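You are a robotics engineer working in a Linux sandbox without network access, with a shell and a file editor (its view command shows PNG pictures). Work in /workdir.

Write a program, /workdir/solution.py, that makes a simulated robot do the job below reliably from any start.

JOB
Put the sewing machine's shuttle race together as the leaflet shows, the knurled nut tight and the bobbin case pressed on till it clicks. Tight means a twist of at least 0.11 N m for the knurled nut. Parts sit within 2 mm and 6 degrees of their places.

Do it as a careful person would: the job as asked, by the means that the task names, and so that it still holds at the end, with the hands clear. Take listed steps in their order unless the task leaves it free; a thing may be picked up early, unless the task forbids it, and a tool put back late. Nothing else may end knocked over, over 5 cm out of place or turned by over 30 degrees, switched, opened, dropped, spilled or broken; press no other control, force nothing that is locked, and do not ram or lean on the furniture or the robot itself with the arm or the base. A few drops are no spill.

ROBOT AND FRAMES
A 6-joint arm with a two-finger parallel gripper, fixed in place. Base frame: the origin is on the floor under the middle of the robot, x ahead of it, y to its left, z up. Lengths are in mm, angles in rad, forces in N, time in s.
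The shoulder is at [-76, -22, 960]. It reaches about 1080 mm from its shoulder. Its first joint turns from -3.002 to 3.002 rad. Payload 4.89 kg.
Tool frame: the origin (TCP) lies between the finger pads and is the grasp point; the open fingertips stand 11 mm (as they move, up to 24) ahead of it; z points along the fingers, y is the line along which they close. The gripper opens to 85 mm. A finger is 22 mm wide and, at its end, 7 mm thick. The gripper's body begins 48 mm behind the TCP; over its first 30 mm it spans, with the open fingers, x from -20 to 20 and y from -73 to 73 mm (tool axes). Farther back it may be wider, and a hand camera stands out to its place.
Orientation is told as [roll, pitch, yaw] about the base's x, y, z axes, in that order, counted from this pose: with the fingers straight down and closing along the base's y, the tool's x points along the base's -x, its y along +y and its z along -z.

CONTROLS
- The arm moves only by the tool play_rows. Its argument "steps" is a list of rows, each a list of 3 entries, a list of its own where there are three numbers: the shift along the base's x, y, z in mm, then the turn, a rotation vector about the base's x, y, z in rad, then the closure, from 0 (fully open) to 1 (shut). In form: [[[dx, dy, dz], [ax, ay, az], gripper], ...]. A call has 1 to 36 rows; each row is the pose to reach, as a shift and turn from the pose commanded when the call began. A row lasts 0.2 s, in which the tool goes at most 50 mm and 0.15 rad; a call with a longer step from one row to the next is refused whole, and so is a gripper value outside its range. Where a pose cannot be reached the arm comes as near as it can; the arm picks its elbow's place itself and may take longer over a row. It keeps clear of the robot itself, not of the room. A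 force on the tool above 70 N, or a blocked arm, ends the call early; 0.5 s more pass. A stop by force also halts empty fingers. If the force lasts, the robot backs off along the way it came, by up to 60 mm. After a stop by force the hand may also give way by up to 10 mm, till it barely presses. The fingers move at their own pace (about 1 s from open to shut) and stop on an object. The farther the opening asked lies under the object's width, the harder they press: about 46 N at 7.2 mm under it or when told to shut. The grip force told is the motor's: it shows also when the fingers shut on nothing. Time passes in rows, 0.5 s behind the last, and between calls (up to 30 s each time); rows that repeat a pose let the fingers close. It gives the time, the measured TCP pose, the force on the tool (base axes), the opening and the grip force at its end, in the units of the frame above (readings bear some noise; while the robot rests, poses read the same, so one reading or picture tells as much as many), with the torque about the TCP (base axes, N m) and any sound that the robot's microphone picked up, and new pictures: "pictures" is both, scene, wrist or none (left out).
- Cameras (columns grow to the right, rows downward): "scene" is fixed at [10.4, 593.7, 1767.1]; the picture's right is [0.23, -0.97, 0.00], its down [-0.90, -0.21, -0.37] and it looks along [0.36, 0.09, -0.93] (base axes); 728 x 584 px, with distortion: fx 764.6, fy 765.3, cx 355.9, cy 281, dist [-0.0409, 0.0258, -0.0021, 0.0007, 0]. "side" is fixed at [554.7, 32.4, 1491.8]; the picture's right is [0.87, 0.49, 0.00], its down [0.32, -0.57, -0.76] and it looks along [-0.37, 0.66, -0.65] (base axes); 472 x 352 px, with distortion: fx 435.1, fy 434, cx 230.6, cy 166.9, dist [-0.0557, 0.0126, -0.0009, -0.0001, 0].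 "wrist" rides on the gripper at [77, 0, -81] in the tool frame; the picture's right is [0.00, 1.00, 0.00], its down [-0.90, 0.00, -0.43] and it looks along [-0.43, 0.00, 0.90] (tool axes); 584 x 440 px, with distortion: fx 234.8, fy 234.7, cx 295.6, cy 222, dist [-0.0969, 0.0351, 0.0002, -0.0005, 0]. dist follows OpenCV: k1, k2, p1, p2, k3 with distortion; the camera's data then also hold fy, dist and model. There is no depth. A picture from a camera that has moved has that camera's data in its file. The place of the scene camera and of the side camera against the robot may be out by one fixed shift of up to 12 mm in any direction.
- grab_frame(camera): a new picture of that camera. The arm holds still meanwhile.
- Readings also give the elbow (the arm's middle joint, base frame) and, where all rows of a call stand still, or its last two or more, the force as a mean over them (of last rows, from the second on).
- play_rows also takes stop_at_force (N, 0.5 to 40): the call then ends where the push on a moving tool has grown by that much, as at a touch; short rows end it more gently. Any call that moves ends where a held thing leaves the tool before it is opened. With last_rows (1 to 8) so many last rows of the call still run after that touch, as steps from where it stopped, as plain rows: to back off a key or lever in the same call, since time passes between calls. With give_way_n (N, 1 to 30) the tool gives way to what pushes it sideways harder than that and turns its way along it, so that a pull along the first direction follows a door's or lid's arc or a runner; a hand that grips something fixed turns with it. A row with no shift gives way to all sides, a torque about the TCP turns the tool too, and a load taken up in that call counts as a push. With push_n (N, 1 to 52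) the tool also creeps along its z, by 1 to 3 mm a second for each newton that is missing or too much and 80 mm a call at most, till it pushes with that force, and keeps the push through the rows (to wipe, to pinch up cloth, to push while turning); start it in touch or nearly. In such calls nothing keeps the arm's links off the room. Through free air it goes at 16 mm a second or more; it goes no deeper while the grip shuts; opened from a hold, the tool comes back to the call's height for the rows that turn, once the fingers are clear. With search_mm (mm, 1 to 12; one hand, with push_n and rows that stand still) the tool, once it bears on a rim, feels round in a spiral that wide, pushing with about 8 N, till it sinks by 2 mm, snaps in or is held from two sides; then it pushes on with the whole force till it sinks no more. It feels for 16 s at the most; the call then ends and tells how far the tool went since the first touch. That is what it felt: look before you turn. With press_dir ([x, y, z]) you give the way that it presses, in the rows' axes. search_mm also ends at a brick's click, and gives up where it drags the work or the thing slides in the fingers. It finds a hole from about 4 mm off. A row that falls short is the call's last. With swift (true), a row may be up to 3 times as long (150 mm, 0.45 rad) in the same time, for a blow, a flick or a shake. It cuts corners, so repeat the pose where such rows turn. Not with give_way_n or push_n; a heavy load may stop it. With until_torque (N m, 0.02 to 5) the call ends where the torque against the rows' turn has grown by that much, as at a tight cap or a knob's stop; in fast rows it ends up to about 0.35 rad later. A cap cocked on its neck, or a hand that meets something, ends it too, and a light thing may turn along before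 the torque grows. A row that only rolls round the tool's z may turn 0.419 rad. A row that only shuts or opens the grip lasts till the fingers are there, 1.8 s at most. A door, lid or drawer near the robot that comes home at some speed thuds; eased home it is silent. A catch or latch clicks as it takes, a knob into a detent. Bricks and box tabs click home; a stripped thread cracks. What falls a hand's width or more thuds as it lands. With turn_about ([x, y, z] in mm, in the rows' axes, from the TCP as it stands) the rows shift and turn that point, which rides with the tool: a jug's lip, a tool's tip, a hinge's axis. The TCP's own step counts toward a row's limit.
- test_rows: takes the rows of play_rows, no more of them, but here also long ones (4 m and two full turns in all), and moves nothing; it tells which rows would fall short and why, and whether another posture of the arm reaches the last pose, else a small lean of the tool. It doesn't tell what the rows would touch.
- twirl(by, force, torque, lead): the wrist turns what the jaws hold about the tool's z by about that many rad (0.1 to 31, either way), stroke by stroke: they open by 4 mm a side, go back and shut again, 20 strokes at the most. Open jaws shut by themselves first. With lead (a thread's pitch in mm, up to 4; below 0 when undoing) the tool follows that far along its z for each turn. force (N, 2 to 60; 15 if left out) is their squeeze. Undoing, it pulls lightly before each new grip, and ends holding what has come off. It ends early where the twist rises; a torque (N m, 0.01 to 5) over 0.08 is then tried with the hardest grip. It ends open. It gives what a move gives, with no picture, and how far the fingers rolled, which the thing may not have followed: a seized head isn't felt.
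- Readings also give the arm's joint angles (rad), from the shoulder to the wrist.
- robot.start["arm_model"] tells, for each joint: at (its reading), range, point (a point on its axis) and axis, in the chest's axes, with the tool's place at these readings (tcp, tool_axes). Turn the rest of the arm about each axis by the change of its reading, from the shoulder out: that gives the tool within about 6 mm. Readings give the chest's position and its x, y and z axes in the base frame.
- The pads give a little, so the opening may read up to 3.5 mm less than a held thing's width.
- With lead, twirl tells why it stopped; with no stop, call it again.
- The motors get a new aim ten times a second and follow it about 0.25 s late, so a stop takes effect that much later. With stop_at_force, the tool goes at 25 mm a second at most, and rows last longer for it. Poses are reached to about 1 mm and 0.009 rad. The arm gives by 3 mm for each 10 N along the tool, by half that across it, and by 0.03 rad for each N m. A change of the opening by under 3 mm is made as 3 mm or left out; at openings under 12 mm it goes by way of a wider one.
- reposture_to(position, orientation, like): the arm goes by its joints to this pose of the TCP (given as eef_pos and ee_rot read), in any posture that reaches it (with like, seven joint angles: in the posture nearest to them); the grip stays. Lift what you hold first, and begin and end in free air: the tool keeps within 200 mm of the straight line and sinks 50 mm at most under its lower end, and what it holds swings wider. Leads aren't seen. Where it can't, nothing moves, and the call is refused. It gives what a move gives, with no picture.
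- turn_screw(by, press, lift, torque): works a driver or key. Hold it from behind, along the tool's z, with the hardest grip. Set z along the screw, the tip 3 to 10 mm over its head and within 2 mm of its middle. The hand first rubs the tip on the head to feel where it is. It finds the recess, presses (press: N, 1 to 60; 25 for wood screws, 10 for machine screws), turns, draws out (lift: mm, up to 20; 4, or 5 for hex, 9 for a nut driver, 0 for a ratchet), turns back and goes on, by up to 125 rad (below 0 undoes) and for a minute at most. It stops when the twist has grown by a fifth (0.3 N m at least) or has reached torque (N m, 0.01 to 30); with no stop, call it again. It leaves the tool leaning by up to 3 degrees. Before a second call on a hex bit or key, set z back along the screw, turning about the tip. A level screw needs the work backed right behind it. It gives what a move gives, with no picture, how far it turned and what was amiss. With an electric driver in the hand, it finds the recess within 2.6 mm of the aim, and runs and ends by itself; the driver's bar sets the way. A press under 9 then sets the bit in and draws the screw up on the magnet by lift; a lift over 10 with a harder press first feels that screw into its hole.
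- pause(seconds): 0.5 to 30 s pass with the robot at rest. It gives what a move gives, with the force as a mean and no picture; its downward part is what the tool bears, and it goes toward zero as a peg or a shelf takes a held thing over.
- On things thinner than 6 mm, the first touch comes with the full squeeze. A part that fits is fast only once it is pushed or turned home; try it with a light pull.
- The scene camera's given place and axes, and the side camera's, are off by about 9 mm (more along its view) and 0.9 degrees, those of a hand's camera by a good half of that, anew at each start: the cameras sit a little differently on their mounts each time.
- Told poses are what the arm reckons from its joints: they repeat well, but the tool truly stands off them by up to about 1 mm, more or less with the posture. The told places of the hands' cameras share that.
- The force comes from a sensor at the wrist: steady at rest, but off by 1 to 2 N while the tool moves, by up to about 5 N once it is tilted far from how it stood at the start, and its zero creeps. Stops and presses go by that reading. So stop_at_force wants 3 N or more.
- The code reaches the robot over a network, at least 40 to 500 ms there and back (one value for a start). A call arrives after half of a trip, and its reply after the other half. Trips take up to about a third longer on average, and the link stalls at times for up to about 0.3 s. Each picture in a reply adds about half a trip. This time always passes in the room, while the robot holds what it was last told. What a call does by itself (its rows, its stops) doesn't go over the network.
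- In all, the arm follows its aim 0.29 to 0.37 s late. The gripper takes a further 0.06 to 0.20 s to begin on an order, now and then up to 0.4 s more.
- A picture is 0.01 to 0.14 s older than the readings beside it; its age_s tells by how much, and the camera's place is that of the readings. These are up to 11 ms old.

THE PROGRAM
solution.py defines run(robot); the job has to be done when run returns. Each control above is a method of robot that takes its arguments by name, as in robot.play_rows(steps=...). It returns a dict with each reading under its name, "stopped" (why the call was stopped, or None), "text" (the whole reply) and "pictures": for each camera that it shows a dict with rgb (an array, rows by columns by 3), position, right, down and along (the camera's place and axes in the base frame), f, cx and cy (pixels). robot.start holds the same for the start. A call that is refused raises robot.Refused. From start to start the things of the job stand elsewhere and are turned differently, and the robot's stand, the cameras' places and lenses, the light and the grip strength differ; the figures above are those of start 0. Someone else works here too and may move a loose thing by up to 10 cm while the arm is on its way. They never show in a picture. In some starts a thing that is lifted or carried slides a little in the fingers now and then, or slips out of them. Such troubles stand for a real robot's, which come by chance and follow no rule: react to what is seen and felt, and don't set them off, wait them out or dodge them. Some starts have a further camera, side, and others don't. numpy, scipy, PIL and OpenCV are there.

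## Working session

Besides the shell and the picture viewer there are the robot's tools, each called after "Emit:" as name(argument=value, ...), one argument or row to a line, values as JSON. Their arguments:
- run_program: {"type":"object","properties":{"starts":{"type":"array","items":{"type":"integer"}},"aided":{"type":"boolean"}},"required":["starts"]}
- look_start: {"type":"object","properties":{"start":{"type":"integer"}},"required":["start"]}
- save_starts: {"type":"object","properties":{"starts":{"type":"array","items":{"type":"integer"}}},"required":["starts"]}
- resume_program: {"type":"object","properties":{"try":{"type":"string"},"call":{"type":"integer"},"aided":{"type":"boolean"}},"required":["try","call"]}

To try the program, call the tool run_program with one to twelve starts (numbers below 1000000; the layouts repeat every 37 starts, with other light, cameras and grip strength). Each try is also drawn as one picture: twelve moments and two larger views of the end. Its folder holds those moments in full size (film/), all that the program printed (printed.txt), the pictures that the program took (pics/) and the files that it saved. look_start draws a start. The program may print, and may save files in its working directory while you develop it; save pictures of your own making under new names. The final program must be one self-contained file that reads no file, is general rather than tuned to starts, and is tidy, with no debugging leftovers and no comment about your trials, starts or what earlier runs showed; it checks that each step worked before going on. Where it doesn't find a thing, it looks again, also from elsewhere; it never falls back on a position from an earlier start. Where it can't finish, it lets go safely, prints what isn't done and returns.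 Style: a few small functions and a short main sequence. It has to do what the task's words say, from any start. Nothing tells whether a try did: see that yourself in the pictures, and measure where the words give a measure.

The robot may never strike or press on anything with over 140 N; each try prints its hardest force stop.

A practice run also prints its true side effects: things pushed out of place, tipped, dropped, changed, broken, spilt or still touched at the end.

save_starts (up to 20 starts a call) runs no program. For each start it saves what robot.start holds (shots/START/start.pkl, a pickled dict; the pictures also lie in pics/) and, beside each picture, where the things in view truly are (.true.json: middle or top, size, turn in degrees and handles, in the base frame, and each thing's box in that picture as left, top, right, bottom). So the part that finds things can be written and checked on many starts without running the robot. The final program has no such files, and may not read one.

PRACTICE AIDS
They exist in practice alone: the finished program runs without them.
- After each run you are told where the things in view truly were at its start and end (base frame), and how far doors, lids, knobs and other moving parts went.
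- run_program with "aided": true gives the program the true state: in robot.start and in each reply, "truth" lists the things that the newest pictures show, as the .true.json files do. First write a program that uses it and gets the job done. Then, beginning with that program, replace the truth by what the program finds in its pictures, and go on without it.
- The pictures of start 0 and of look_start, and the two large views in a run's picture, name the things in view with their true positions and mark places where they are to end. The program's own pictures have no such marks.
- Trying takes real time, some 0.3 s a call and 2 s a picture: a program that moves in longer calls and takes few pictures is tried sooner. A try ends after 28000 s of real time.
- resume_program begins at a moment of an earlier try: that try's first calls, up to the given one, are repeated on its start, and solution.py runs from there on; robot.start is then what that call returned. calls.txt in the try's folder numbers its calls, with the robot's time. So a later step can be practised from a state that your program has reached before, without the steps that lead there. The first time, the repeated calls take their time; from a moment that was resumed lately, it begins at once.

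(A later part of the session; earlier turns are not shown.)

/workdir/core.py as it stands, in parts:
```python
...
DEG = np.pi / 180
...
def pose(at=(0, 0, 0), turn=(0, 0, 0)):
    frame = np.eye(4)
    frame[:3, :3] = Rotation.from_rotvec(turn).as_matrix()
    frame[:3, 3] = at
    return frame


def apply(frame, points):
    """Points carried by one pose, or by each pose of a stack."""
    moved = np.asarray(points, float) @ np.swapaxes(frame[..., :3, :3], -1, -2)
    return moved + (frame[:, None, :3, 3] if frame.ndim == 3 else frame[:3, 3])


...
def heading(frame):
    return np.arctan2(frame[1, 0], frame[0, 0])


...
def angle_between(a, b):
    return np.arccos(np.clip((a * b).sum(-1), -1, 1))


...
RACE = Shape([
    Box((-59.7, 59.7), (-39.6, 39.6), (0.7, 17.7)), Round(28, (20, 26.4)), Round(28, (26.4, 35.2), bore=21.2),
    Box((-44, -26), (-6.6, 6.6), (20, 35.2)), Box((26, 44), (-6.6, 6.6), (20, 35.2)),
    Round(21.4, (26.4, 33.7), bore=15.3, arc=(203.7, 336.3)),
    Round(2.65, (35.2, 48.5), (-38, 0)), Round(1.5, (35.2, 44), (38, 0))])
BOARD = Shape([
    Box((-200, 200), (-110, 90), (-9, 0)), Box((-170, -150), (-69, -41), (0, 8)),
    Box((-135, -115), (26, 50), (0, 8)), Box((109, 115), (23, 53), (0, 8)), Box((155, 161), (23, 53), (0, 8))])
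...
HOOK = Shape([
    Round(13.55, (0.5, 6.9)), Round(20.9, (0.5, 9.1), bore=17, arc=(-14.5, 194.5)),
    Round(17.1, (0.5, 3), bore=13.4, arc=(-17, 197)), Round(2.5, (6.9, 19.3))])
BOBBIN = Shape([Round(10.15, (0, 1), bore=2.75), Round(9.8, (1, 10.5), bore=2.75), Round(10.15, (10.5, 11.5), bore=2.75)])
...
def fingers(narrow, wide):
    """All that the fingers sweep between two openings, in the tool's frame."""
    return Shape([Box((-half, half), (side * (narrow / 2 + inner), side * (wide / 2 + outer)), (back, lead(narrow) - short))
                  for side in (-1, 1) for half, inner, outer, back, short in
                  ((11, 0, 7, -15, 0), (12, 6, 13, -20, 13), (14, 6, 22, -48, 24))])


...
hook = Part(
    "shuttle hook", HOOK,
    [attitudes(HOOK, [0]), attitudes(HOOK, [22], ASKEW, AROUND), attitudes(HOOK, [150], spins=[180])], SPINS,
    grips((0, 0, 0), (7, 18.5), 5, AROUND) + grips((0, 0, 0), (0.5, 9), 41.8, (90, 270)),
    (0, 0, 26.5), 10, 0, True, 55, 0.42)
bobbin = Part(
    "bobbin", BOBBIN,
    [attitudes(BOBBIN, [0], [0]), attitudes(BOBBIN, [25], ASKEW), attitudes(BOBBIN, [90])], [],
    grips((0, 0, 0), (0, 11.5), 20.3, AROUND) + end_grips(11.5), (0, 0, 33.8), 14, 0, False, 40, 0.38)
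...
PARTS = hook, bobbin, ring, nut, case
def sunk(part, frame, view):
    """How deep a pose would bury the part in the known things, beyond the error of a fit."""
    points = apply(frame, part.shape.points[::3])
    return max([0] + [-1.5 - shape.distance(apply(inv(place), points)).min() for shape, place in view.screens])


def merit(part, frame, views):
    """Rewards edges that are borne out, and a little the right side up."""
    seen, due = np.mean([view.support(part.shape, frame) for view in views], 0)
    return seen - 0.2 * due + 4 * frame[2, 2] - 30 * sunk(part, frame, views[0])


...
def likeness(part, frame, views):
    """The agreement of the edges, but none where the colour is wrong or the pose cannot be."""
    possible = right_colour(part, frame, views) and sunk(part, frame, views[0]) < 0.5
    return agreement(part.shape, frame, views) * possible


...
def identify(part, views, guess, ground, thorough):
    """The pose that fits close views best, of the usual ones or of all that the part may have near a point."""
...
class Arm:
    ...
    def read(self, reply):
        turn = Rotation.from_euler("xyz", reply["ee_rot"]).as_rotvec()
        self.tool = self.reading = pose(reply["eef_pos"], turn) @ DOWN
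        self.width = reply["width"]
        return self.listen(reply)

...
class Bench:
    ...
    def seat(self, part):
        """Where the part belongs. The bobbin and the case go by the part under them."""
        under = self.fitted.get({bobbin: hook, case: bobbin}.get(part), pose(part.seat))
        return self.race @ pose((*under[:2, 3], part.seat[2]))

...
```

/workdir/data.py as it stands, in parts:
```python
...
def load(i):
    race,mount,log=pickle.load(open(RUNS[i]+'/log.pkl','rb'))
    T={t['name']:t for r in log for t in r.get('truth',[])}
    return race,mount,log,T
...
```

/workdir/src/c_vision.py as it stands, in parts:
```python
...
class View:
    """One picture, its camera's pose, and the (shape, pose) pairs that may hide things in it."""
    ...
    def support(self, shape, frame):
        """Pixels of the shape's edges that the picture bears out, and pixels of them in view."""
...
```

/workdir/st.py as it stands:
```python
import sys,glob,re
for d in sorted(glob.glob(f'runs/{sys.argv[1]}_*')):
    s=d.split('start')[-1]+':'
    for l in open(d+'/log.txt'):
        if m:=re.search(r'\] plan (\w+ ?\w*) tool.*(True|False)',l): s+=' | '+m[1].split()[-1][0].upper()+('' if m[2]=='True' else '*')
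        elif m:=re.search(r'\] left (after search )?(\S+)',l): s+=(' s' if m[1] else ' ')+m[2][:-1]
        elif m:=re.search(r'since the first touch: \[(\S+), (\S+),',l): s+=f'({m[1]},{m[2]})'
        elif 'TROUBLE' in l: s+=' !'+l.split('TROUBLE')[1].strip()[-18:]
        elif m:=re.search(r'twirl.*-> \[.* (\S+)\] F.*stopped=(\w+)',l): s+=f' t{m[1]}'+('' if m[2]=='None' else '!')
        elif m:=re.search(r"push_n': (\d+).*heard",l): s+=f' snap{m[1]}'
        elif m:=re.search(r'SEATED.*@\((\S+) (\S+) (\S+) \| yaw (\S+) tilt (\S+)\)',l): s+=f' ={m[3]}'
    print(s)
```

Emit:
run_program(
  starts=[128,135,136,137,139,140,141,142,144,145,146,147],
  aided=true,
)

```text
start 128: the program ran to its end; ended at 720 s after 224 calls; force stops 0; side effects: none; picture: runs/021_start128/film.png
truly, at the start (base frame, mm): shuttle hook middle [399.0, 626.0, 777.0], turned -98.0 degrees; orange bobbin middle [378.0, 690.0, 781.0], turned -45.0 degrees; race ring middle [612.0, 670.0, 770.0], turned -41.0 degrees; knurled nut middle [533.0, 468.0, 775.0], turned 177.0 degrees; bobbin case middle [407.0, 795.0, 777.0], turned 21.0 degrees
truly, at the end (base frame, mm): shuttle hook middle [487.0, 657.0, 803.0], turned -44.0 degrees; orange bobbin middle [484.0, 655.0, 806.0], turned -46.0 degrees; race ring middle [484.0, 654.0, 809.0], turned -44.0 degrees; knurled nut middle [457.0, 681.0, 816.0], turned 172.0 degrees; bobbin case middle [489.0, 660.0, 809.0], turned -43.0 degrees; shuttle race block middle [484.0, 654.0, 792.0], turned -45.0 degrees; shuttle race work board middle [477.0, 647.0, 768.0], turned -45.0 degrees; shuttle race leaflet middle [593.0, 891.0, 891.0], turned -45.0 degrees; left table drawer middle [397.0, 751.0, 666.0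], slid to 0.0 (shut 0.0, open 240.0)
truly, parts that move: left table drawer slides from 0 (shut) to 240 (open) mm: 0 at the start, 0 to 0 on the way, 0 at the end; table leaf turns from 0 (shut) to 119 (open) degrees: -0 at the start, -0 to -0 on the way, -0 at the end; needle bar slides from -3 (shut) to 29 (open) mm: 29 at the start, 29 to 29 on the way, 29 at the end; presser foot slides from 0 (shut) to 10 (open) mm: 1 at the start, 1 to 1 on the way, 1 at the end; thread tension dial turns from -120 (shut) to 120 (open) degrees: 0 at the start, 0 to 0 on the way, 0 at the end
The shuttle race is together.
calls 224 pics 76 clock 719.5 cpu 142

start 135: the program ran to its end; ended at 878 s after 296 calls; force stops 0; side effects: none; picture: runs/021_start135/film.png
truly, at the start (base frame, mm): shuttle hook middle [209.0, 717.0, 768.0], turned 82.0 degrees; orange bobbin middle [308.0, 619.0, 781.0], turned -45.0 degrees; race ring middle [528.0, 417.0, 773.0], turned 93.0 degrees; knurled nut middle [489.0, 633.0, 775.0], turned -58.0 degrees; bobbin case middle [402.0, 787.0, 767.0], turned -136.0 degrees; shuttle race block middle [414.0, 583.0, 792.0], turned -45.0 degrees; shuttle race work board middle [407.0, 576.0, 768.0], turned -45.0 degrees
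truly, at the end (base frame, mm): shuttle hook middle [417.0, 586.0, 803.0], turned -44.0 degrees; orange bobbin middle [414.0, 584.0, 806.0], turned -46.0 degrees; race ring middle [413.0, 584.0, 809.0], turned -45.0 degrees; knurled nut middle [387.0, 610.0, 816.0], turned -70.0 degrees; bobbin case middle [419.0, 588.0, 809.0], turned -44.0 degrees; shuttle race block middle [414.0, 583.0, 792.0], turned -45.0 degrees; shuttle race work board middle [407.0, 576.0, 768.0], turned -45.0 degrees; shuttle race leaflet middle [524.0, 821.0, 891.0], turned -45.0 degrees; left table drawer middle [326.0, 680.0, 666.0], slid to 0.0 (shut 0.0, open 240.0); phone pouch middle [803.0, 675.0, 765.0], its own corners [[667.0, 588.0, 759.0], [733.0, 521.0, 759.0], [930.0, 708.0, 761.0], [850.0, 814.0, 764.0]], 100% lying open
truly, parts that move: left table drawer slides from 0 (shut) to 240 (open) mm: 0 at the start, 0 to 0 on the way, 0 at the end; table leaf turns from 0 (shut) to 119 (open) degrees: -0 at the start, -0 to -0 on the way, -0 at the end; needle bar slides from -3 (shut) to 29 (open) mm: 29 at the start, 29 to 29 on the way, 29 at the end; foot pressure screw turns from -180 (shut) to 180 (open) degrees: 0 at the start, 0 to 0 on the way, 0 at the end; presser foot slides from 0 (shut) to 10 (open) mm: 1 at the start, 1 to 1 on the way, 1 at the end; stitch length lever turns from 30 (shut) to -28 (open) degrees: 22 at the start, 22 to 22 on the way, 22 at the end
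Trying again: the shuttle hook slipped out.
Trying again: the shuttle hook is no longer where it was.
The shuttle race is together.
calls 296 pics 92 clock 877.8 cpu 178

start 136: the program ran to its end; ended at 709 s after 217 calls; force stops 0; side effects: none; picture: runs/021_start136/film.png
truly, at the start (base frame, mm): shuttle hook middle [353.0, 779.0, 768.0], turned 84.0 degrees; orange bobbin middle [414.0, 654.0, 781.0], turned -45.0 degrees; race ring middle [651.0, 528.0, 778.0], turned -105.0 degrees; knurled nut middle [404.0, 601.0, 775.0], turned 128.0 degrees; bobbin case middle [334.0, 670.0, 776.0], turned 71.0 degrees; shuttle race block middle [520.0, 619.0, 792.0], turned -45.0 degrees; shuttle race work board middle [513.0, 612.0, 768.0], turned -45.0 degrees
truly, at the end (base frame, mm): shuttle hook middle [522.0, 621.0, 803.0], turned -46.0 degrees; orange bobbin middle [519.0, 619.0, 806.0], turned -49.0 degrees; race ring middle [520.0, 618.0, 809.0], turned -45.0 degrees; knurled nut middle [493.0, 645.0, 816.0], turned 112.0 degrees; bobbin case middle [524.0, 623.0, 809.0], turned -46.0 degrees; shuttle race block middle [520.0, 619.0, 792.0], turned -45.0 degrees; shuttle race work board middle [513.0, 612.0, 768.0], turned -45.0 degrees; shuttle race leaflet middle [629.0, 856.0, 891.0], turned -45.0 degrees; left table drawer middle [432.0, 715.0, 666.0], slid to 0.0 (shut 0.0, open 240.0); phone pouch middle [909.0, 710.0, 765.0], its own corners [[773.0, 623.0, 759.0], [839.0, 557.0, 759.0], [1036.0, 744.0, 761.0], [957.0, 849.0, 764.0]], 100% lying open
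truly, parts that move: left table drawer slides from 0 (shut) to 240 (open) mm: 0 at the start, 0 to 0 on the way, 0 at the end; table leaf turns from 0 (shut) to 119 (open) degrees: -0 at the start, -0 to -0 on the way, -0 at the end; needle bar slides from -3 (shut) to 29 (open) mm: 29 at the start, 29 to 29 on the way, 29 at the end; presser foot slides from 0 (shut) to 10 (open) mm: 1 at the start, 1 to 1 on the way, 1 at the end
The shuttle race is together.
calls 217 pics 72 clock 708.5 cpu 144

start 137: the program ran to its end; ended at 873 s after 292 calls; force stops 0; side effects: none; picture: runs/021_start137/film.png
truly, at the start (base frame, mm): shuttle hook middle [317.0, 683.0, 777.0], turned 58.0 degrees; orange bobbin middle [343.0, 725.0, 781.0], turned -45.0 degrees; race ring middle [601.0, 627.0, 778.0], turned -135.0 degrees; knurled nut middle [402.0, 767.0, 775.0], turned -131.0 degrees; bobbin case middle [335.0, 884.0, 767.0], turned -38.0 degrees
truly, at the end (base frame, mm): shuttle hook middle [452.0, 693.0, 803.0], turned -45.0 degrees; orange bobbin middle [450.0, 691.0, 806.0], turned -78.0 degrees; race ring middle [449.0, 690.0, 809.0], turned -45.0 degrees; knurled nut middle [422.0, 717.0, 816.0], turned -150.0 degrees; bobbin case middle [454.0, 696.0, 809.0], turned -43.0 degrees; shuttle race block middle [449.0, 690.0, 792.0], turned -45.0 degrees; shuttle race work board middle [442.0, 683.0, 768.0], turned -45.0 degrees; shuttle race leaflet middle [558.0, 926.0, 891.0], turned -45.0 degrees; left table drawer middle [362.0, 786.0, 666.0], slid to 0.0 (shut 0.0, open 240.0); phone pouch middle [839.0, 781.0, 765.0], its own corners [[702.0, 694.0, 759.0], [768.0, 627.0, 759.0], [965.0, 814.0, 761.0], [886.0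, 920.0, 764.0]], 100% lying open
truly, parts that move: left table drawer slides from 0 (shut) to 240 (open) mm: 0 at the start, 0 to 0 on the way, 0 at the end; table leaf turns from 0 (shut) to 119 (open) degrees: -0 at the start, -0 to -0 on the way, -0 at the end; stitch length lever turns from 30 (shut) to -28 (open) degrees: 22 at the start, 22 to 22 on the way, 22 at the end; needle bar slides from -3 (shut) to 29 (open) mm: 29 at the start, 29 to 29 on the way, 29 at the end; presser foot slides from 0 (shut) to 10 (open) mm: 1 at the start, 1 to 1 on the way, 1 at the end
Trying again: the bobbin case slipped out.
The shuttle race is together.
calls 292 pics 96 clock 872.7 cpu 179

start 139: the program ran to its end; ended at 666 s after 209 calls; force stops 0; side effects: none; picture: runs/021_start139/film.png
truly, at the start (base frame, mm): shuttle hook middle [469.0, 712.0, 777.0], turned -148.0 degrees; orange bobbin middle [343.0, 654.0, 781.0], turned -45.0 degrees; race ring middle [564.0, 411.0, 769.0], turned 9.0 degrees; knurled nut middle [670.0, 607.0, 766.0], turned -105.0 degrees; bobbin case middle [346.0, 782.0, 776.0], turned -146.0 degrees
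truly, at the end (base frame, mm): shuttle hook middle [451.0, 622.0, 803.0], turned -44.0 degrees; orange bobbin middle [449.0, 620.0, 806.0], turned -46.0 degrees; race ring middle [449.0, 619.0, 809.0], turned -45.0 degrees; knurled nut middle [422.0, 646.0, 816.0], turned -124.0 degrees; bobbin case middle [454.0, 624.0, 809.0], turned -44.0 degrees; shuttle race block middle [449.0, 619.0, 792.0], turned -45.0 degrees; shuttle race work board middle [442.0, 612.0, 768.0], turned -45.0 degrees; shuttle race leaflet middle [558.0, 856.0, 891.0], turned -45.0 degrees; left table drawer middle [362.0, 715.0, 666.0], slid to 0.0 (shut 0.0, open 240.0)
truly, parts that move: left table drawer slides from 0 (shut) to 240 (open) mm: 0 at the start, 0 to 0 on the way, 0 at the end; table leaf turns from 0 (shut) to 119 (open) degrees: -0 at the start, -0 to -0 on the way, -0 at the end; presser foot slides from 0 (shut) to 10 (open) mm: 1 at the start, 1 to 1 on the way, 1 at the end; needle bar slides from -3 (shut) to 29 (open) mm: 29 at the start, 29 to 29 on the way, 29 at the end
The shuttle race is together.
calls 209 pics 70 clock 666.0 cpu 147

start 140: the program ran to its end; ended at 691 s after 203 calls; force stops 0; side effects: none; picture: runs/021_start140/film.png
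truly, at the start (base frame, mm): shuttle hook middle [319.0, 731.0, 773.0], turned -5.0 degrees; orange bobbin middle [414.0, 654.0, 781.0], turned -45.0 degrees; race ring middle [671.0, 456.0, 769.0], turned -135.0 degrees; knurled nut middle [390.0, 603.0, 775.0], turned 118.0 degrees; bobbin case middle [553.0, 458.0, 776.0], turned -47.0 degrees; shuttle race block middle [520.0, 619.0, 792.0], turned -45.0 degrees; shuttle race work board middle [513.0, 612.0, 768.0], turned -45.0 degrees
truly, at the end (base frame, mm): shuttle hook middle [523.0, 621.0, 803.0], turned -45.0 degrees; orange bobbin middle [520.0, 618.0, 806.0], turned -45.0 degrees; race ring middle [520.0, 619.0, 809.0], turned -45.0 degrees; knurled nut middle [493.0, 646.0, 816.0], turned 96.0 degrees; bobbin case middle [525.0, 623.0, 809.0], turned -44.0 degrees; shuttle race block middle [520.0, 619.0, 792.0], turned -45.0 degrees; shuttle race work board middle [513.0, 612.0, 768.0], turned -45.0 degrees; shuttle race leaflet middle [629.0, 856.0, 891.0], turned -45.0 degrees; left table drawer middle [432.0, 715.0, 666.0], slid to 0.0 (shut 0.0, open 240.0); phone pouch middle [909.0, 710.0, 765.0], its own corners [[773.0, 623.0, 759.0], [839.0, 557.0, 759.0], [1036.0, 744.0, 761.0], [957.0, 849.0, 764.0]], 100% lying open
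truly, parts that move: left table drawer slides from 0 (shut) to 240 (open) mm: 0 at the start, 0 to 0 on the way, 0 at the end; table leaf turns from 0 (shut) to 119 (open) degrees: -0 at the start, -0 to -0 on the way, -0 at the end; needle bar slides from -3 (shut) to 29 (open) mm: 29 at the start, 29 to 29 on the way, 29 at the end; presser foot slides from 0 (shut) to 10 (open) mm: 1 at the start, 1 to 1 on the way, 1 at the end
The shuttle race is together.
calls 203 pics 70 clock 690.9 cpu 140

start 141: the program ran to its end; ended at 758 s after 235 calls; force stops 0; side effects: none; picture: runs/021_start141/film.png
truly, at the start (base frame, mm): shuttle hook middle [155.0, 767.0, 774.0], turned 84.0 degrees; orange bobbin middle [237.0, 689.0, 781.0], turned -45.0 degrees; race ring middle [460.0, 481.0, 772.0], turned 117.0 degrees; knurled nut middle [568.0, 650.0, 766.0], turned 36.0 degrees; bobbin case middle [219.0, 806.0, 776.0], turned -155.0 degrees
truly, at the end (base frame, mm): shuttle hook middle [346.0, 657.0, 803.0], turned -44.0 degrees; orange bobbin middle [343.0, 655.0, 806.0], turned -55.0 degrees; race ring middle [343.0, 655.0, 809.0], turned -45.0 degrees; knurled nut middle [316.0, 681.0, 816.0], turned 18.0 degrees; bobbin case middle [348.0, 660.0, 809.0], turned -44.0 degrees; shuttle race block middle [343.0, 654.0, 792.0], turned -45.0 degrees; shuttle race work board middle [336.0, 647.0, 768.0], turned -45.0 degrees; shuttle race leaflet middle [452.0, 891.0, 891.0], turned -45.0 degrees; left table drawer middle [255.0, 750.0, 666.0], slid to 0.0 (shut 0.0, open 240.0); phone pouch middle [733.0, 745.0, 765.0], its own corners [[596.0, 659.0, 759.0], [662.0, 592.0, 759.0], [859.0, 779.0, 761.0], [780.0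, 885.0, 764.0]], 100% lying open
truly, parts that move: left table drawer slides from 0 (shut) to 240 (open) mm: 0 at the start, 0 to 0 on the way, 0 at the end; table leaf turns from 0 (shut) to 119 (open) degrees: -0 at the start, -0 to -0 on the way, -0 at the end; needle bar slides from -3 (shut) to 29 (open) mm: 29 at the start, 29 to 29 on the way, 29 at the end; thread tension dial turns from -120 (shut) to 120 (open) degrees: 0 at the start, 0 to 0 on the way, 0 at the end; foot pressure screw turns from -180 (shut) to 180 (open) degrees: 0 at the start, 0 to 0 on the way, 0 at the end; presser foot slides from 0 (shut) to 10 (open) mm: 1 at the start, 1 to 1 on the way, 1 at the end; slide plate slides from 0 (shut) to 52 (open) mm: 0 at the start, 0 to 0 on the way, 0 at the end; stitch length lever turns from 30 (shut) to -28 (open) degrees: 22 at the start, 22 to 22 on the way, 22 at the end
The shuttle race is together.
calls 235 pics 76 clock 757.9 cpu 156

start 142: the program ran to its end; ended at 858 s after 269 calls; force stops 0; side effects: none; picture: runs/021_start142/film.png
truly, at the start (base frame, mm): shuttle hook middle [173.0, 749.0, 768.0], turned 32.0 degrees; orange bobbin middle [272.0, 654.0, 781.0], turned -45.0 degrees; race ring middle [460.0, 413.0, 772.0], turned -23.0 degrees; knurled nut middle [385.0, 461.0, 775.0], turned 122.0 degrees; bobbin case middle [264.0, 837.0, 768.0], turned 55.0 degrees; shuttle race block middle [378.0, 619.0, 792.0], turned -45.0 degrees; shuttle race work board middle [371.0, 612.0, 768.0], turned -45.0 degrees
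truly, at the end (base frame, mm): shuttle hook middle [381.0, 621.0, 803.0], turned -42.0 degrees; orange bobbin middle [379.0, 618.0, 806.0], turned -52.0 degrees; race ring middle [379.0, 619.0, 809.0], turned -45.0 degrees; knurled nut middle [351.0, 646.0, 816.0], turned 107.0 degrees; bobbin case middle [383.0, 623.0, 809.0], turned -42.0 degrees; shuttle race block middle [378.0, 619.0, 792.0], turned -45.0 degrees; shuttle race work board middle [371.0, 612.0, 768.0], turned -45.0 degrees; shuttle race leaflet middle [488.0, 856.0, 891.0], turned -45.0 degrees; left table drawer middle [291.0, 715.0, 666.0], slid to 0.0 (shut 0.0, open 240.0)
truly, parts that move: left table drawer slides from 0 (shut) to 240 (open) mm: 0 at the start, 0 to 0 on the way, 0 at the end; table leaf turns from 0 (shut) to 119 (open) degrees: -0 at the start, -0 to -0 on the way, -0 at the end; needle bar slides from -3 (shut) to 29 (open) mm: 29 at the start, 29 to 29 on the way, 29 at the end; presser foot slides from 0 (shut) to 10 (open) mm: 1 at the start, 1 to 1 on the way, 1 at the end
Trying again: the shuttle hook slipped out.
The shuttle race is together.
calls 269 pics 89 clock 858.3 cpu 161

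start 144: the program ran to its end; ended at 949 s after 290 calls; force stops 0; side effects: none; picture: runs/021_start144/film.png
truly, at the start (base frame, mm): shuttle hook middle [856.0, 292.0, 768.0], turned -146.0 degrees; orange bobbin middle [855.0, 170.0, 781.0], turned -90.0 degrees; race ring middle [875.0, -62.0, 773.0], turned -99.0 degrees; knurled nut middle [834.0, -180.0, 766.0], turned -64.0 degrees; bobbin case middle [956.0, 282.0, 767.0], turned 113.0 degrees
truly, at the end (base frame, mm): shuttle hook middle [908.0, 70.0, 803.0], turned -92.0 degrees; orange bobbin middle [905.0, 71.0, 806.0], turned -90.0 degrees; race ring middle [905.0, 69.0, 809.0], turned -90.0 degrees; knurled nut middle [905.0, 108.0, 816.0], turned -76.0 degrees; bobbin case middle [911.0, 70.0, 809.0], turned -92.0 degrees; shuttle race block middle [905.0, 70.0, 792.0], turned -90.0 degrees; shuttle race work board middle [895.0, 70.0, 768.0], turned -90.0 degrees; shuttle race leaflet middle [1150.0, 158.0, 891.0], turned -91.0 degrees; left table drawer middle [911.0, 200.0, 666.0], slid to 0.0 (shut 0.0, open 240.0)
truly, parts that move: left table drawer slides from 0 (shut) to 240 (open) mm: 0 at the start, 0 to 0 on the way, 0 at the end; table leaf turns from 0 (shut) to 119 (open) degrees: -0 at the start, -0 to -0 on the way, -0 at the end; needle bar slides from -3 (shut) to 29 (open) mm: 29 at the start, 29 to 29 on the way, 29 at the end; presser foot slides from 0 (shut) to 10 (open) mm: 1 at the start, 1 to 1 on the way, 1 at the end; thread tension dial turns from -120 (shut) to 120 (open) degrees: 0 at the start, 0 to 0 on the way, 0 at the end; stitch length lever turns from 30 (shut) to -28 (open) degrees: 22 at the start, 22 to 22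 on the way, 22 at the end; thread take-up lever slides from -35 (shut) to 12 (open) mm: -35 at the start, -35 to -35 on the way, -35 at the end; foot pressure screw turns from -180 (shut) to 180 (open) degrees: 0 at the start, 0 to 0 on the way, 0 at the end
The shuttle race is together.
calls 290 pics 106 clock 948.5 cpu 224

start 145: the program ran to its end; ended at 1071 s after 342 calls; force stops 0; side effects: none; picture: runs/021_start145/film.png
truly, at the start (base frame, mm): shuttle hook middle [252.0, 760.0, 768.0], turned -171.0 degrees; orange bobbin middle [308.0, 619.0, 781.0], turned -45.0 degrees; race ring middle [604.0, 456.0, 769.0], turned 9.0 degrees; knurled nut middle [490.0, 384.0, 775.0], turned 78.0 degrees; bobbin case middle [473.0, 715.0, 767.0], turned 50.0 degrees
truly, at the end (base frame, mm): shuttle hook middle [417.0, 587.0, 803.0], turned -42.0 degrees; orange bobbin middle [414.0, 584.0, 806.0], turned -46.0 degrees; race ring middle [414.0, 584.0, 809.0], turned -45.0 degrees; knurled nut middle [387.0, 610.0, 816.0], turned 66.0 degrees; bobbin case middle [419.0, 589.0, 809.0], turned -43.0 degrees; shuttle race block middle [414.0, 583.0, 792.0], turned -45.0 degrees; shuttle race work board middle [407.0, 576.0, 768.0], turned -45.0 degrees; shuttle race leaflet middle [524.0, 822.0, 891.0], turned -45.0 degrees; left table drawer middle [326.0, 680.0, 666.0], slid to 0.0 (shut 0.0, open 240.0); phone pouch middle [803.0, 675.0, 765.0], its own corners [[667.0, 588.0, 759.0], [733.0, 521.0, 759.0], [930.0, 708.0, 761.0], [850.0, 814.0, 764.0]], 100% lying open
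truly, parts that move: left table drawer slides from 0 (shut) to 240 (open) mm: 0 at the start, 0 to 0 on the way, 0 at the end; table leaf turns from 0 (shut) to 119 (open) degrees: -0 at the start, -0 to -0 on the way, -0 at the end; stitch length lever turns from 30 (shut) to -28 (open) degrees: 22 at the start, 22 to 22 on the way, 22 at the end; needle bar slides from -3 (shut) to 29 (open) mm: 29 at the start, 29 to 29 on the way, 29 at the end; thread tension dial turns from -120 (shut) to 120 (open) degrees: 0 at the start, 0 to 0 on the way, 0 at the end; presser foot slides from 0 (shut) to 10 (open) mm: 1 at the start, 1 to 1 on the way, 1 at the end; slide plate slides from 0 (shut) to 52 (open) mm: 0 at the start, 0 to 0 on the way, 0 at the end; thread take-up lever slides from -35 (shut) to 12 (open) mm: -35 at the start, -35 to -35 on the way, -35 at the end
The shuttle race is together.
calls 342 pics 118 clock 1070.5 cpu 253

start 146: the program ran to its end; ended at 844 s after 248 calls; force stops 0; side effects: none; picture: runs/021_start146/film.png
truly, at the start (base frame, mm): shuttle hook middle [445.0, 501.0, 777.0], turned 86.0 degrees; orange bobbin middle [308.0, 689.0, 781.0], turned -45.0 degrees; race ring middle [605.0, 553.0, 772.0], turned 94.0 degrees; knurled nut middle [323.0, 590.0, 775.0], turned 75.0 degrees; bobbin case middle [225.0, 743.0, 776.0], turned -30.0 degrees
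truly, at the end (base frame, mm): shuttle hook middle [416.0, 656.0, 803.0], turned -44.0 degrees; orange bobbin middle [413.0, 654.0, 806.0], turned -46.0 degrees; race ring middle [414.0, 654.0, 809.0], turned -46.0 degrees; knurled nut middle [387.0, 681.0, 816.0], turned 62.0 degrees; bobbin case middle [418.0, 659.0, 809.0], turned -44.0 degrees; shuttle race block middle [414.0, 654.0, 792.0], turned -45.0 degrees; shuttle race work board middle [407.0, 647.0, 768.0], turned -45.0 degrees; shuttle race leaflet middle [523.0, 891.0, 891.0], turned -45.0 degrees; left table drawer middle [326.0, 750.0, 666.0], slid to 0.0 (shut 0.0, open 240.0); phone pouch middle [803.0, 745.0, 765.0], its own corners [[667.0, 659.0, 759.0], [733.0, 592.0, 759.0], [930.0, 779.0, 761.0], [850.0, 885.0, 764.0]], 100% lying open
truly, parts that move: left table drawer slides from 0 (shut) to 240 (open) mm: 0 at the start, 0 to 0 on the way, 0 at the end; table leaf turns from 0 (shut) to 119 (open) degrees: -0 at the start, -0 to -0 on the way, -0 at the end; thread take-up lever slides from -35 (shut) to 12 (open) mm: -35 at the start, -35 to -35 on the way, -35 at the end; needle bar slides from -3 (shut) to 29 (open) mm: 29 at the start, 29 to 29 on the way, 29 at the end; thread tension dial turns from -120 (shut) to 120 (open) degrees: 0 at the start, 0 to 0 on the way, 0 at the end; presser foot slides from 0 (shut) to 10 (open) mm: 1 at the start, 1 to 1 on the way, 1 at the end; slide plate slides from 0 (shut) to 52 (open) mm: 0 at the start, 0 to 0 on the way, 0 at the end
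The shuttle race is together.
calls 248 pics 87 clock 843.5 cpu 179

start 147: the program ran to its end; ended at 1025 s after 276 calls; force stops 0; side effects: none; picture: runs/021_start147/film.png
truly, at the start (base frame, mm): shuttle hook middle [647.0, 571.0, 783.0], turned 141.0 degrees; orange bobbin middle [414.0, 654.0, 781.0], turned -45.0 degrees; race ring middle [624.0, 442.0, 773.0], turned 126.0 degrees; knurled nut middle [405.0, 764.0, 775.0], turned -141.0 degrees; bobbin case middle [518.0, 497.0, 776.0], turned -72.0 degrees; shuttle race block middle [520.0, 619.0, 792.0], turned -45.0 degrees; shuttle race work board middle [513.0, 612.0, 768.0], turned -45.0 degrees
truly, at the end (base frame, mm): shuttle hook middle [522.0, 622.0, 803.0], turned -46.0 degrees; orange bobbin middle [520.0, 619.0, 806.0], turned -46.0 degrees; race ring middle [520.0, 619.0, 809.0], turned -46.0 degrees; knurled nut middle [493.0, 646.0, 816.0], turned -149.0 degrees; bobbin case middle [524.0, 624.0, 809.0], turned -44.0 degrees; shuttle race block middle [520.0, 619.0, 792.0], turned -45.0 degrees; shuttle race work board middle [513.0, 612.0, 768.0], turned -45.0 degrees; shuttle race leaflet middle [629.0, 856.0, 891.0], turned -45.0 degrees; left table drawer middle [432.0, 715.0, 666.0], slid to 0.0 (shut 0.0, open 240.0); phone pouch middle [909.0, 710.0, 765.0], its own corners [[773.0, 623.0, 759.0], [839.0, 557.0, 759.0], [1036.0, 744.0, 761.0], [957.0, 849.0, 764.0]], 100% lying open
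truly, parts that move: left table drawer slides from 0 (shut) to 240 (open) mm: 0 at the start, 0 to 0 on the way, 0 at the end; table leaf turns from 0 (shut) to 119 (open) degrees: -0 at the start, -0 to -0 on the way, -0 at the end; needle bar slides from -3 (shut) to 29 (open) mm: 29 at the start, 29 to 29 on the way, 29 at the end; presser foot slides from 0 (shut) to 10 (open) mm: 1 at the start, 1 to 1 on the way, 1 at the end; thread take-up lever slides from -35 (shut) to 12 (open) mm: -35 at the start, -35 to -35 on the way, -35 at the end; thread tension dial turns from -120 (shut) to 120 (open) degrees: 0 at the start, 0 to 0 on the way, 0 at the end; foot pressure screw turns from -180 (shut) to 180 (open) degrees: 0 at the start, 0 to 0 on the way, 0 at the end; stitch length lever turns from 30 (shut) to -28 (open) degrees: 22 at the start, 22 to 22 on the way, 22 at the end
Trying again: the knurled nut slipped out.
The shuttle race is together.
calls 276 pics 102 clock 1024.4 cpu 241
```

```bash
cd /workdir && python3 st.py 021 | cut -c1-260; for s in 144 145; do echo == $s; grep -E "inspect|SEATED|TROUBLE|plan|survey" runs/021_start$s/log.txt | cut -c1-200; done
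```

```text
128: | H -0.1 =26.1 | B -0.2 =33.8 | R 0.5 =36.2 | N 4.3 t72.8 t70.5 t70.3! =41.8 | C* | C 1.4 snap24 =33.3
135: | H !e hook slipped out | H !onger where it was | H -0.2 =26.4 | B -0.1 =33.8 | R 0.2 =36.8 | N 5.1 t70.6 t69.5 =41.8 | C* | C* | C 11.5 1.3 snap24 =32.7
136: | H 0.5 =26.8 | B -0.0 =34.1 | R 0.1 =36.8 | N 9.8 5.8 t72.5 t70.2 t70.1! =42.0 | C 11.1 1.0 snap24 =33.1
137: | H 0.0 =27.0 | B -0.1 =34.3 | R 0.2 =37.0 | N 5.8 t71.6 t70.8 t70.5! =41.7 | C* | C !n case slipped out | C* | C 0.9 snap34 =33.1
139: | H -0.6 =26.2 | B -0.2 =33.9 | R 1.6 =36.8 | N 4.9 t73.6 t72.1 t72.6! =41.9 | C 0.6 snap34 =32.9
140: | H 0.1 =26.2 | B 0.2 =34.1 | R 0.1 =36.7 | N 4.7 t70.6 t68.7 =42.0 | C 0.8 snap34 =33.1
141: | H 0.0 =26.3 | B -0.0 =33.9 | R 0.1 =36.8 | N* | N 5.3 t71.4 t70.1! =42.0 | C 1.0 snap34 =33.2
142: | H !e hook slipped out | H 1.4 =26.6 | B 0.0 =34.2 | R 0.2 =36.5 | N 5.1 t71.9 t70.9 t71.1! =42.0 | C* | C 11.0 11.1 11.2 11.1 11.3 11.0 11.2 11.1 11.3(-0.3,-1.0) s1.4 snap34 =33.3
144: | H 7.8 -0.0 | H -0.2 =26.3 | B -0.1 =34.0 | R 0.0 =36.6 | N 4.9 t73.7 t72.1 t72.4! =42.0 | C 0.7 snap34 =32.8
145: | H 0.5 =26.5 | B -0.0 =34.3 | R 0.0 =37.1 | N 5.5 t73.9 t73.1 t72.8! =42.4 | C* | C* | C 1.3 snap34 =33.5
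146: | H 0.0 | H -0.1 =26.6 | B -0.5 =33.8 | R -0.2 =36.2 | N 5.1 t74.8 t74.1 t74.8! =42.3 | C 1.1 snap24 =33.3
147: | H -0.5 =26.2 | B -0.2 =33.6 | R 0.5 =36.5 | N !ed nut slipped out | N 5.4 t74.3 t72.4 t72.2! =42.0 | C 0.8 snap34 =32.9
== 144
[12 p6 t30] survey [0.59, 0.56, 0.68, 0.61, 0.59] race [905.4  70.7 766.5] -89.81 mount (-7.84 4.37 4.14 | -0.3 0.6 0.5) (0.10 -0.02 0.00 | 0.0 0.0 -0.0)
[31 p15 t101] inspect shuttle hook @(-217.9 -32.6 4.1 | yaw 42.8 tilt 150.2) 0.08  TRUE mid(-249.2 28.4 2.5) yaw -45 tilt 0
[37 p18 t121] inspect shuttle hook @(-280.7 158.3 19.5 | yaw -49.9 tilt 140.6) 0.19  TRUE mid(-249.2 28.4 2.5) yaw -45 tilt 0
[43 p21 t139] inspect shuttle hook @(-171.3 159.3 16.2 | yaw -26.3 tilt 139.7) 0.16  TRUE mid(-249.2 28.4 2.5) yaw -45 tilt 0
[49 p24 t157] inspect shuttle hook @(-0.3 0.4 26.4 | yaw 10.1 tilt 0.0) 0.34  TRUE mid(-249.5 28.1 2.5) yaw -45 tilt 0
[55 p27 t176] inspect shuttle hook @(-8.0 1.4 34.4 | yaw 59.6 tilt 155.9) 0.00  TRUE mid(-249.5 28.0 2.5) yaw -45 tilt 0
[61 p30 t195] inspect shuttle hook @(8.4 0.2 36.2 | yaw -56.6 tilt 161.4) 0.00  TRUE mid(-249.4 27.4 2.5) yaw -45 tilt 0
[86 p42 t284] inspect shuttle hook @(-252.5 24.9 -8.8 | yaw -44.8 tilt 0.0) 0.65  TRUE mid(-249.4 27.4 2.5) yaw -45 tilt 0
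[86 p42 t284] plan shuttle hook tool @(-250.9 26.5 26.3 | yaw -134.8 tilt 165.0) width 5.00 goal @(0.0 0.0 26.5 | yaw -0.0 tilt 0.0) True  TRUE mid(-249.4 27.4 2.5) yaw -45 tilt 0
[118 p51 t359] inspect shuttle hook @(0.5 0.2 26.0 | yaw -4.5 tilt 0.0) 0.65  TRUE mid(1.6 3.6 36.5) yaw -5 tilt 0
[118 p51 t359] plan shuttle hook tool @(0.5 0.2 60.2 | yaw -79.5 tilt 180.0) width 5.00 goal @(0.0 0.0 26.5 | yaw 0.0 tilt 0.0) True  TRUE mid(1.6 3.6 36.5) yaw -5 tilt 0
[141 p59 t413] inspect shuttle hook @(-0.0 0.3 26.3 | yaw -2.9 tilt 0.0) 0.64  TRUE mid(0.6 3.7 36.5) yaw -3 tilt 0
[141 p59 t413] SEATED shuttle hook @(-0.0 0.3 26.3 | yaw -2.9 tilt 0.0) (-0.01 0.29 26.35 | -0.0 -0.0 -2.9)  TRUE mid(0.6 3.7 36.5) yaw -3 tilt 0
[147 p62 t432] inspect bobbin @(-100.2 -49.9 8.7 | yaw 91.6 tilt 0.0) 0.60  TRUE mid(-99.5 -50.0 14.5) yaw -0 tilt 0
[147 p62 t432] plan bobbin tool @(-100.2 -49.9 35.7 | yaw -88.4 tilt 180.0) width 20.30 goal @(-0.0 0.3 33.8 | yaw 91.6 tilt 0.0) True  TRUE mid(-99.5 -50.0 14.5) yaw -0 tilt 0
[172 p70 t486] inspect bobbin @(-0.3 0.7 34.0 | yaw -15.5 tilt 0.0) 0.57  TRUE mid(0.7 0.7 39.5) yaw -1 tilt 0
[172 p70 t486] SEATED bobbin @(-0.3 0.7 34.0 | yaw -15.5 tilt 0.0) (-0.29 0.71 34.03 | 0.0 -0.0 -15.5)  TRUE mid(0.7 0.7 39.5) yaw -1 tilt 0
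[178 p73 t502] inspect race ring @(132.0 -30.1 0.7 | yaw -9.2 tilt 0.0) 0.58  TRUE mid(132.6 -30.5 6.5) yaw -9 tilt 0
[178 p73 t502] plan race ring tool @(135.8 -7.0 30.2 | yaw -99.2 tilt 180.0) width 14.90 goal @(-0.0 0.0 36.6 | yaw -0.0 tilt 0.0) True  TRUE mid(132.6 -30.5 6.5) yaw -9 tilt 0
[202 p81 t562] inspect race ring @(0.5 0.3 36.6 | yaw -0.1 tilt 0.0) 0.47  TRUE mid(1.6 -0.3 42.5) yaw -0 tilt 0
[202 p81 t562] SEATED race ring @(0.5 0.3 36.6 | yaw -0.1 tilt 0.0) (0.46 0.29 36.56 | -0.0 -0.0 -0.1)  TRUE mid(1.6 -0.3 42.5) yaw -0 tilt 0
[208 p84 t580] inspect knurled nut @(249.3 -71.4 -8.3 | yaw 78.6 tilt 0.0) 0.44  TRUE mid(250.5 -71.7 -0.5) yaw 26 tilt 0
[208 p84 t580] plan knurled nut tool @(249.3 -71.4 20.6 | yaw -101.4 tilt 180.0) width 19.60 goal @(-38.0 -0.0 41.3 | yaw 78.6 tilt 0.0) True  TRUE mid(250.5 -71.7 -0.5) yaw 26 tilt 0
[235 p92 t795] inspect knurled nut @(-37.8 0.2 42.0 | yaw -7.4 tilt 0.0) 0.50  TRUE mid(-37.5 0.1 49.5) yaw 14 tilt 0
[235 p92 t795] SEATED knurled nut @(-37.8 0.2 42.0 | yaw -7.4 tilt 0.0) (-37.81 0.24 42.02 | -0.0 0.0 -7.4)  TRUE mid(-37.5 0.1 49.5) yaw 14 tilt 0
[241 p95 t811] inspect bobbin case @(-214.9 58.4 -9.4 | yaw -156.9 tilt 0.0) 0.67  TRUE mid(-211.2 52.1 0.5) yaw -157 tilt 0
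[241 p95 t811] plan bobbin case tool @(-216.1 58.9 24.2 | yaw 158.1 tilt 165.0) width 24.50 goal @(-0.3 0.7 34.9 | yaw -0.0 tilt 0.0) True  TRUE mid(-211.2 52.1 0.5) yaw -157 tilt 0
[273 p103 t887] inspect bobbin case @(-0.2 0.2 34.1 | yaw -2.3 tilt 0.0) 0.62  TRUE mid(0.7 6.9 43.5) yaw -2 tilt 0
[289 p106 t938] inspect bobbin case @(-0.6 -0.5 32.8 | yaw -2.8 tilt 0.0) 0.58  TRUE mid(0.6 5.8 42.5) yaw -2 tilt 0
[289 p106 t938] SEATED bobbin case @(-0.6 -0.5 32.8 | yaw -2.8 tilt 0.0) (-0.56 -0.47 32.82 | 0.0 0.0 -2.8)  TRUE mid(0.6 5.8 42.5) yaw -2 tilt 0
== 145
[12 p6 t30] survey [0.53, 0.52, 0.55, 0.55, 0.48] race [414.3 583.3 766.9] -44.89 mount (0.57 0.71 -8.22 | -0.2 -0.1 -0.3) (0.01 -0.16 0.00 | 0.0 0.0 -0.1)
[30 p15 t93] inspect shuttle hook @(-220.5 -8.1 8.5 | yaw 64.7 tilt 148.4) 0.10  TRUE mid(-282.7 73.7 2.1) yaw -137 tilt 0
[36 p18 t114] inspect shuttle hook @(-177.3 163.8 12.0 | yaw 66.4 tilt 141.1) 0.15  TRUE mid(-282.7 73.7 2.1) yaw -137 tilt 0
[44 p21 t137] inspect shuttle hook @(-279.4 159.7 12.7 | yaw -29.2 tilt 146.1) 0.19  TRUE mid(-282.7 73.7 2.1) yaw -137 tilt 0
[50 p24 t156] inspect shuttle hook @(-0.2 0.2 26.6 | yaw 10.0 tilt 0.0) 0.38  TRUE mid(-282.8 73.8 2.1) yaw -137 tilt 0
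[56 p27 t175] inspect shuttle hook @(-0.0 0.1 27.1 | yaw -9.3 tilt 0.0) 0.34  TRUE mid(-282.5 74.0 2.1) yaw -137 tilt 0
[62 p30 t195] inspect shuttle hook @(0.9 -0.9 28.3 | yaw -5.2 tilt 5.1) 0.31  TRUE mid(-282.7 73.3 2.1) yaw -137 tilt 0
[87 p42 t281] inspect shuttle hook @(-284.5 76.1 -8.4 | yaw -136.8 tilt 0.0) 0.71  TRUE mid(-282.7 73.3 2.1) yaw -137 tilt 0
[87 p42 t281] plan shuttle hook tool @(-284.5 76.1 25.8 | yaw -151.8 tilt 180.0) width 5.00 goal @(-0.0 0.0 26.5 | yaw 0.0 tilt 0.0) True  TRUE mid(-282.7 73.3 2.1) yaw -137 tilt 0
[116 p50 t347] inspect shuttle hook @(-0.4 0.4 26.5 | yaw 1.1 tilt 0.0) 0.69  TRUE mid(-1.4 3.9 36.1) yaw 2 tilt 0
[116 p50 t347] SEATED shuttle hook @(-0.4 0.4 26.5 | yaw 1.1 tilt 0.0) (-0.40 0.42 26.53 | -0.0 0.0 1.1)  TRUE mid(-1.4 3.9 36.1) yaw 2 tilt 0
[122 p53 t366] inspect bobbin @(-100.2 -49.9 8.9 | yaw 40.0 tilt 0.0) 0.70  TRUE mid(-100.5 -49.7 14.1) yaw -0 tilt 0
[122 p53 t366] plan bobbin tool @(-100.2 -49.9 35.9 | yaw -80.0 tilt 180.0) width 20.30 goal @(-0.4 0.4 33.8 | yaw 40.0 tilt 0.0) True  TRUE mid(-100.5 -49.7 14.1) yaw -0 tilt 0
[147 p61 t419] inspect bobbin @(-0.4 0.8 34.3 | yaw 72.4 tilt 0.0) 0.58  TRUE mid(-0.5 0.3 39.1) yaw -1 tilt 0
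[147 p61 t419] SEATED bobbin @(-0.4 0.8 34.3 | yaw 72.4 tilt 0.0) (-0.43 0.80 34.34 | -0.0 -0.0 72.4)  TRUE mid(-0.5 0.3 39.1) yaw -1 tilt 0
[153 p64 t435] inspect race ring @(223.4 44.1 -2.9 | yaw 54.3 tilt 9.4) 0.63  TRUE mid(224.4 43.7 2.1) yaw 54 tilt 9
[153 p64 t435] plan race ring tool @(209.4 57.7 29.3 | yaw -36.4 tilt 170.6) width 14.90 goal @(0.0 -0.0 36.6 | yaw 0.0 tilt 0.0) True  TRUE mid(224.4 43.7 2.1) yaw 54 tilt 9
[177 p72 t494] inspect race ring @(-0.2 0.2 37.1 | yaw -0.1 tilt 0.0) 0.52  TRUE mid(-0.7 0.4 42.1) yaw 0 tilt 0
[177 p72 t494] SEATED race ring @(-0.2 0.2 37.1 | yaw -0.1 tilt 0.0) (-0.15 0.23 37.06 | -0.0 0.0 -0.1)  TRUE mid(-0.7 0.4 42.1) yaw 0 tilt 0
[183 p75 t516] inspect knurled nut @(195.2 -86.7 1.2 | yaw 59.7 tilt 0.0) 0.56  TRUE mid(194.5 -87.2 8.1) yaw 123 tilt 0
[183 p75 t516] plan knurled nut tool @(195.2 -86.7 30.2 | yaw -90.3 tilt 180.0) width 19.60 goal @(-38.0 0.0 41.3 | yaw 59.7 tilt 0.0) True  TRUE mid(194.5 -87.2 8.1) yaw 123 tilt 0
[209 p83 t721] inspect knurled nut @(-38.2 0.0 42.4 | yaw 28.8 tilt 0.0) 0.48  TRUE mid(-38.0 0.3 49.1) yaw 111 tilt 0
[209 p83 t721] SEATED knurled nut @(-38.2 0.0 42.4 | yaw 28.8 tilt 0.0) (-38.20 0.01 42.37 | 0.0 -0.0 28.8)  TRUE mid(-38.0 0.3 49.1) yaw 111 tilt 0
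[215 p86 t735] inspect bobbin case @(-122.4 -43.9 -27.2 | yaw 94.8 tilt 0.0) 0.00  TRUE mid(-50.3 135.5 0.1) yaw 95 tilt 180
[241 p95 t790] inspect bobbin case @(-57.0 135.3 8.7 | yaw 96.4 tilt 180.0) 0.64  TRUE mid(-50.3 135.5 0.1) yaw 95 tilt 180
[241 p95 t790] plan bobbin case tool @(-63.7 120.0 18.0 | yaw 66.4 tilt 135.0) width 24.50 goal @(123.2 -22.9 12.9 | yaw 104.7 tilt 90.0) False  TRUE mid(-50.3 135.5 0.1) yaw 95 tilt 180
[267 p101 t861] inspect bobbin case @(123.2 -22.5 12.8 | yaw 104.5 tilt 89.9) 0.45  TRUE mid(115.9 -30.6 10.1) yaw 105 tilt 90
[267 p101 t861] plan bobbin case tool @(99.9 -26.1 30.5 | yaw 18.5 tilt 149.3) width 24.50 goal @(130.0 -25.1 0.0 | yaw 59.7 tilt 0.0) False  TRUE mid(115.9 -30.6 10.1) yaw 105 tilt 90
[296 p107 t942] inspect bobbin case @(130.6 -24.7 0.5 | yaw 59.1 tilt 0.0) 0.59  TRUE mid(124.5 -20.8 9.1) yaw 60 tilt 0
[296 p107 t942] plan bobbin case tool @(136.6 -24.8 31.9 | yaw -0.9 tilt 180.0) width 24.50 goal @(-0.4 0.8 34.9 | yaw -0.0 tilt 0.0) True  TRUE mid(124.5 -20.8 9.1) yaw 60 tilt 0
[324 p115 t1008] inspect bobbin case @(-0.3 1.0 34.7 | yaw 1.8 tilt 0.0) 0.64  TRUE mid(-0.6 7.9 43.1) yaw 2 tilt 0
[341 p118 t1060] inspect bobbin case @(-0.1 0.6 33.5 | yaw 2.0 tilt 0.0) 0.63  TRUE mid(-0.6 7.3 42.1) yaw 2 tilt 0
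[341 p118 t1060] SEATED bobbin case @(-0.1 0.6 33.5 | yaw 2.0 tilt 0.0) (-0.13 0.57 33.47 | 0.0 -0.0 2.0)  TRUE mid(-0.6 7.3 42.1) yaw 2 tilt 0
```

```bash
cd /workdir && cat > t49.py <<'E'
from data import *
import re,sys,json
for d in sorted(glob.glob('runs/019_*')+glob.glob('runs/02*'))[int(sys.argv[1])::2]:
    L=open(d+'/log.txt').read(); race,mount,pics=pickle.load(open(d+'/pics.pkl','rb'))
    q=np.mean([float(x) for x in re.search(r'survey \[(.*?)\]',L).group(1).split(',')][1:])
    res={}
    for part,pat,n in ((hook,r'p(\d+) t\d+\] survey',0),(bobbin,r'p(\d+) t\d+\] SEATED shuttle hook @',1),(nut,r'p(\d+) t\d+\] SEATED race ring @',3),(case,r'p(\d+) t\d+\] SEATED race ring @',3)):
        m=re.search(pat,L)
        if not m: continue
        k=int(m.group(1)); P=pics[k-3:k] if n else [pics[k-4],pics[k-2],pics[k-1]]; rc=pics[k]['race']
        sc=[(RACE,rc)]+[(p.shape,rc@pose(p.seat)) for p in PARTS[:n]]+[(BOARD,race)]
        views=[View(p['pictures']['wrist'],mount,[(fingers(85,85),p['tool'] if p['tool'] is not None else pose())]+sc,np.clip(q/0.53,0.65,1.1)) for p in P]
        g=rc@pose(part.seat); f=identify(part,views,g,apply(rc,(*part.seat[:2],28)),False); o=inv(rc)@f
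        res[part.name]=[round(float(x),2) for x in (likeness(part,f,views),*o[:3,3],heading(o)/DEG,angle_between(o[:3,2],Z)/DEG)]
    print(json.dumps([d[5:],res]),flush=True)
E
(OMP_NUM_THREADS=1 timeout 560 python3 t49.py 0 > o0.txt & OMP_NUM_THREADS=1 timeout 560 python3 t49.py 1 > o1.txt; wait); python3 - <<'E'
import json
R=[json.loads(l) for f in('o0.txt','o1.txt') for l in open('/workdir/'+f)]
print(len(R))
for p in('shuttle hook','bobbin','knurled nut','bobbin case'):
    print(p); [print('  ',v) for v in sorted([r[p] for d,r in R if p in r],reverse=True)[:4]]
E
```

```text
36
shuttle hook
   [0.39, -0.39, -0.85, 28.52, -4.85, 8.39]
   [0.39, -0.49, -0.75, 28.64, -4.16, 9.81]
   [0.37, 0.63, -0.77, 28.97, 2.92, 11.62]
   [0.36, -0.54, -0.78, 28.67, 3.37, 8.75]
bobbin
   [0.64, -3.5, 1.69, 17.05, 31.45, 0.0]
   [0.21, 3.47, -3.08, 34.65, 9.47, 16.86]
   [0.2, 3.34, -3.31, 34.82, 31.08, 15.61]
   [0.2, 2.34, -3.24, 33.91, -19.44, 0.0]
knurled nut
   [0.0, 2.29, 3.75, 33.36, 62.72, 19.57]
   [0.0, 0.86, -1.51, 32.34, 52.36, 0.0]
   [0.0, 0.79, -0.86, 32.65, 25.72, 0.0]
   [0.0, 0.74, 1.27, 30.59, 38.15, 0.0]
bobbin case
   [0.4, 1.13, 0.13, 50.25, 172.19, 169.37]
   [0.35, 0.02, -1.02, 49.28, 166.78, 174.6]
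   [0.34, 0.43, -1.08, 48.94, 177.16, 180.0]
   [0.31, 1.48, 0.01, 49.67, -173.33, 173.22]
```

```bash
cd /workdir && d=$(grep -h '"bobbin": \[0.64' o0.txt o1.txt | cut -d'"' -f2); echo $d; cat > t50.py <<E
from data import *
import re
d='runs/$d'; L=open(d+'/log.txt').read(); race,mount,pics=pickle.load(open(d+'/pics.pkl','rb'))
k=int(re.search(r'p(\d+) t\d+\] SEATED shuttle hook @',L).group(1)); rc=pics[k]['race']
sc=[(RACE,rc),(HOOK,rc@pose(hook.seat)),(BOARD,race)]
views=[View(p['pictures']['wrist'],mount,[(fingers(85,85),p['tool'])]+sc) for p in pics[k-3:k]]
g=rc@pose(bobbin.seat); f=identify(bobbin,views,g,apply(rc,28*Z),False); print((inv(rc)@f)[:3,3],likeness(bobbin,f,views))
f=rc@pose((-3.5,1.69,17.05),31.45*DEG*Z)
print([v.support(BOBBIN,f) for v in views],sunk(bobbin,f,views[0]),merit(bobbin,f,views))
E
OMP_NUM_THREADS=1 python3 t50.py
```

```text
020_start124
[-3.49999258  1.68809095 17.0482757 ] 0.666343442332492
[array([19.82946607, 35.56611388]), array([13.40293996, 14.31834252]), array([0.e+00, 1.e-06])] 0.04999995231628418 10.251839613597534
```

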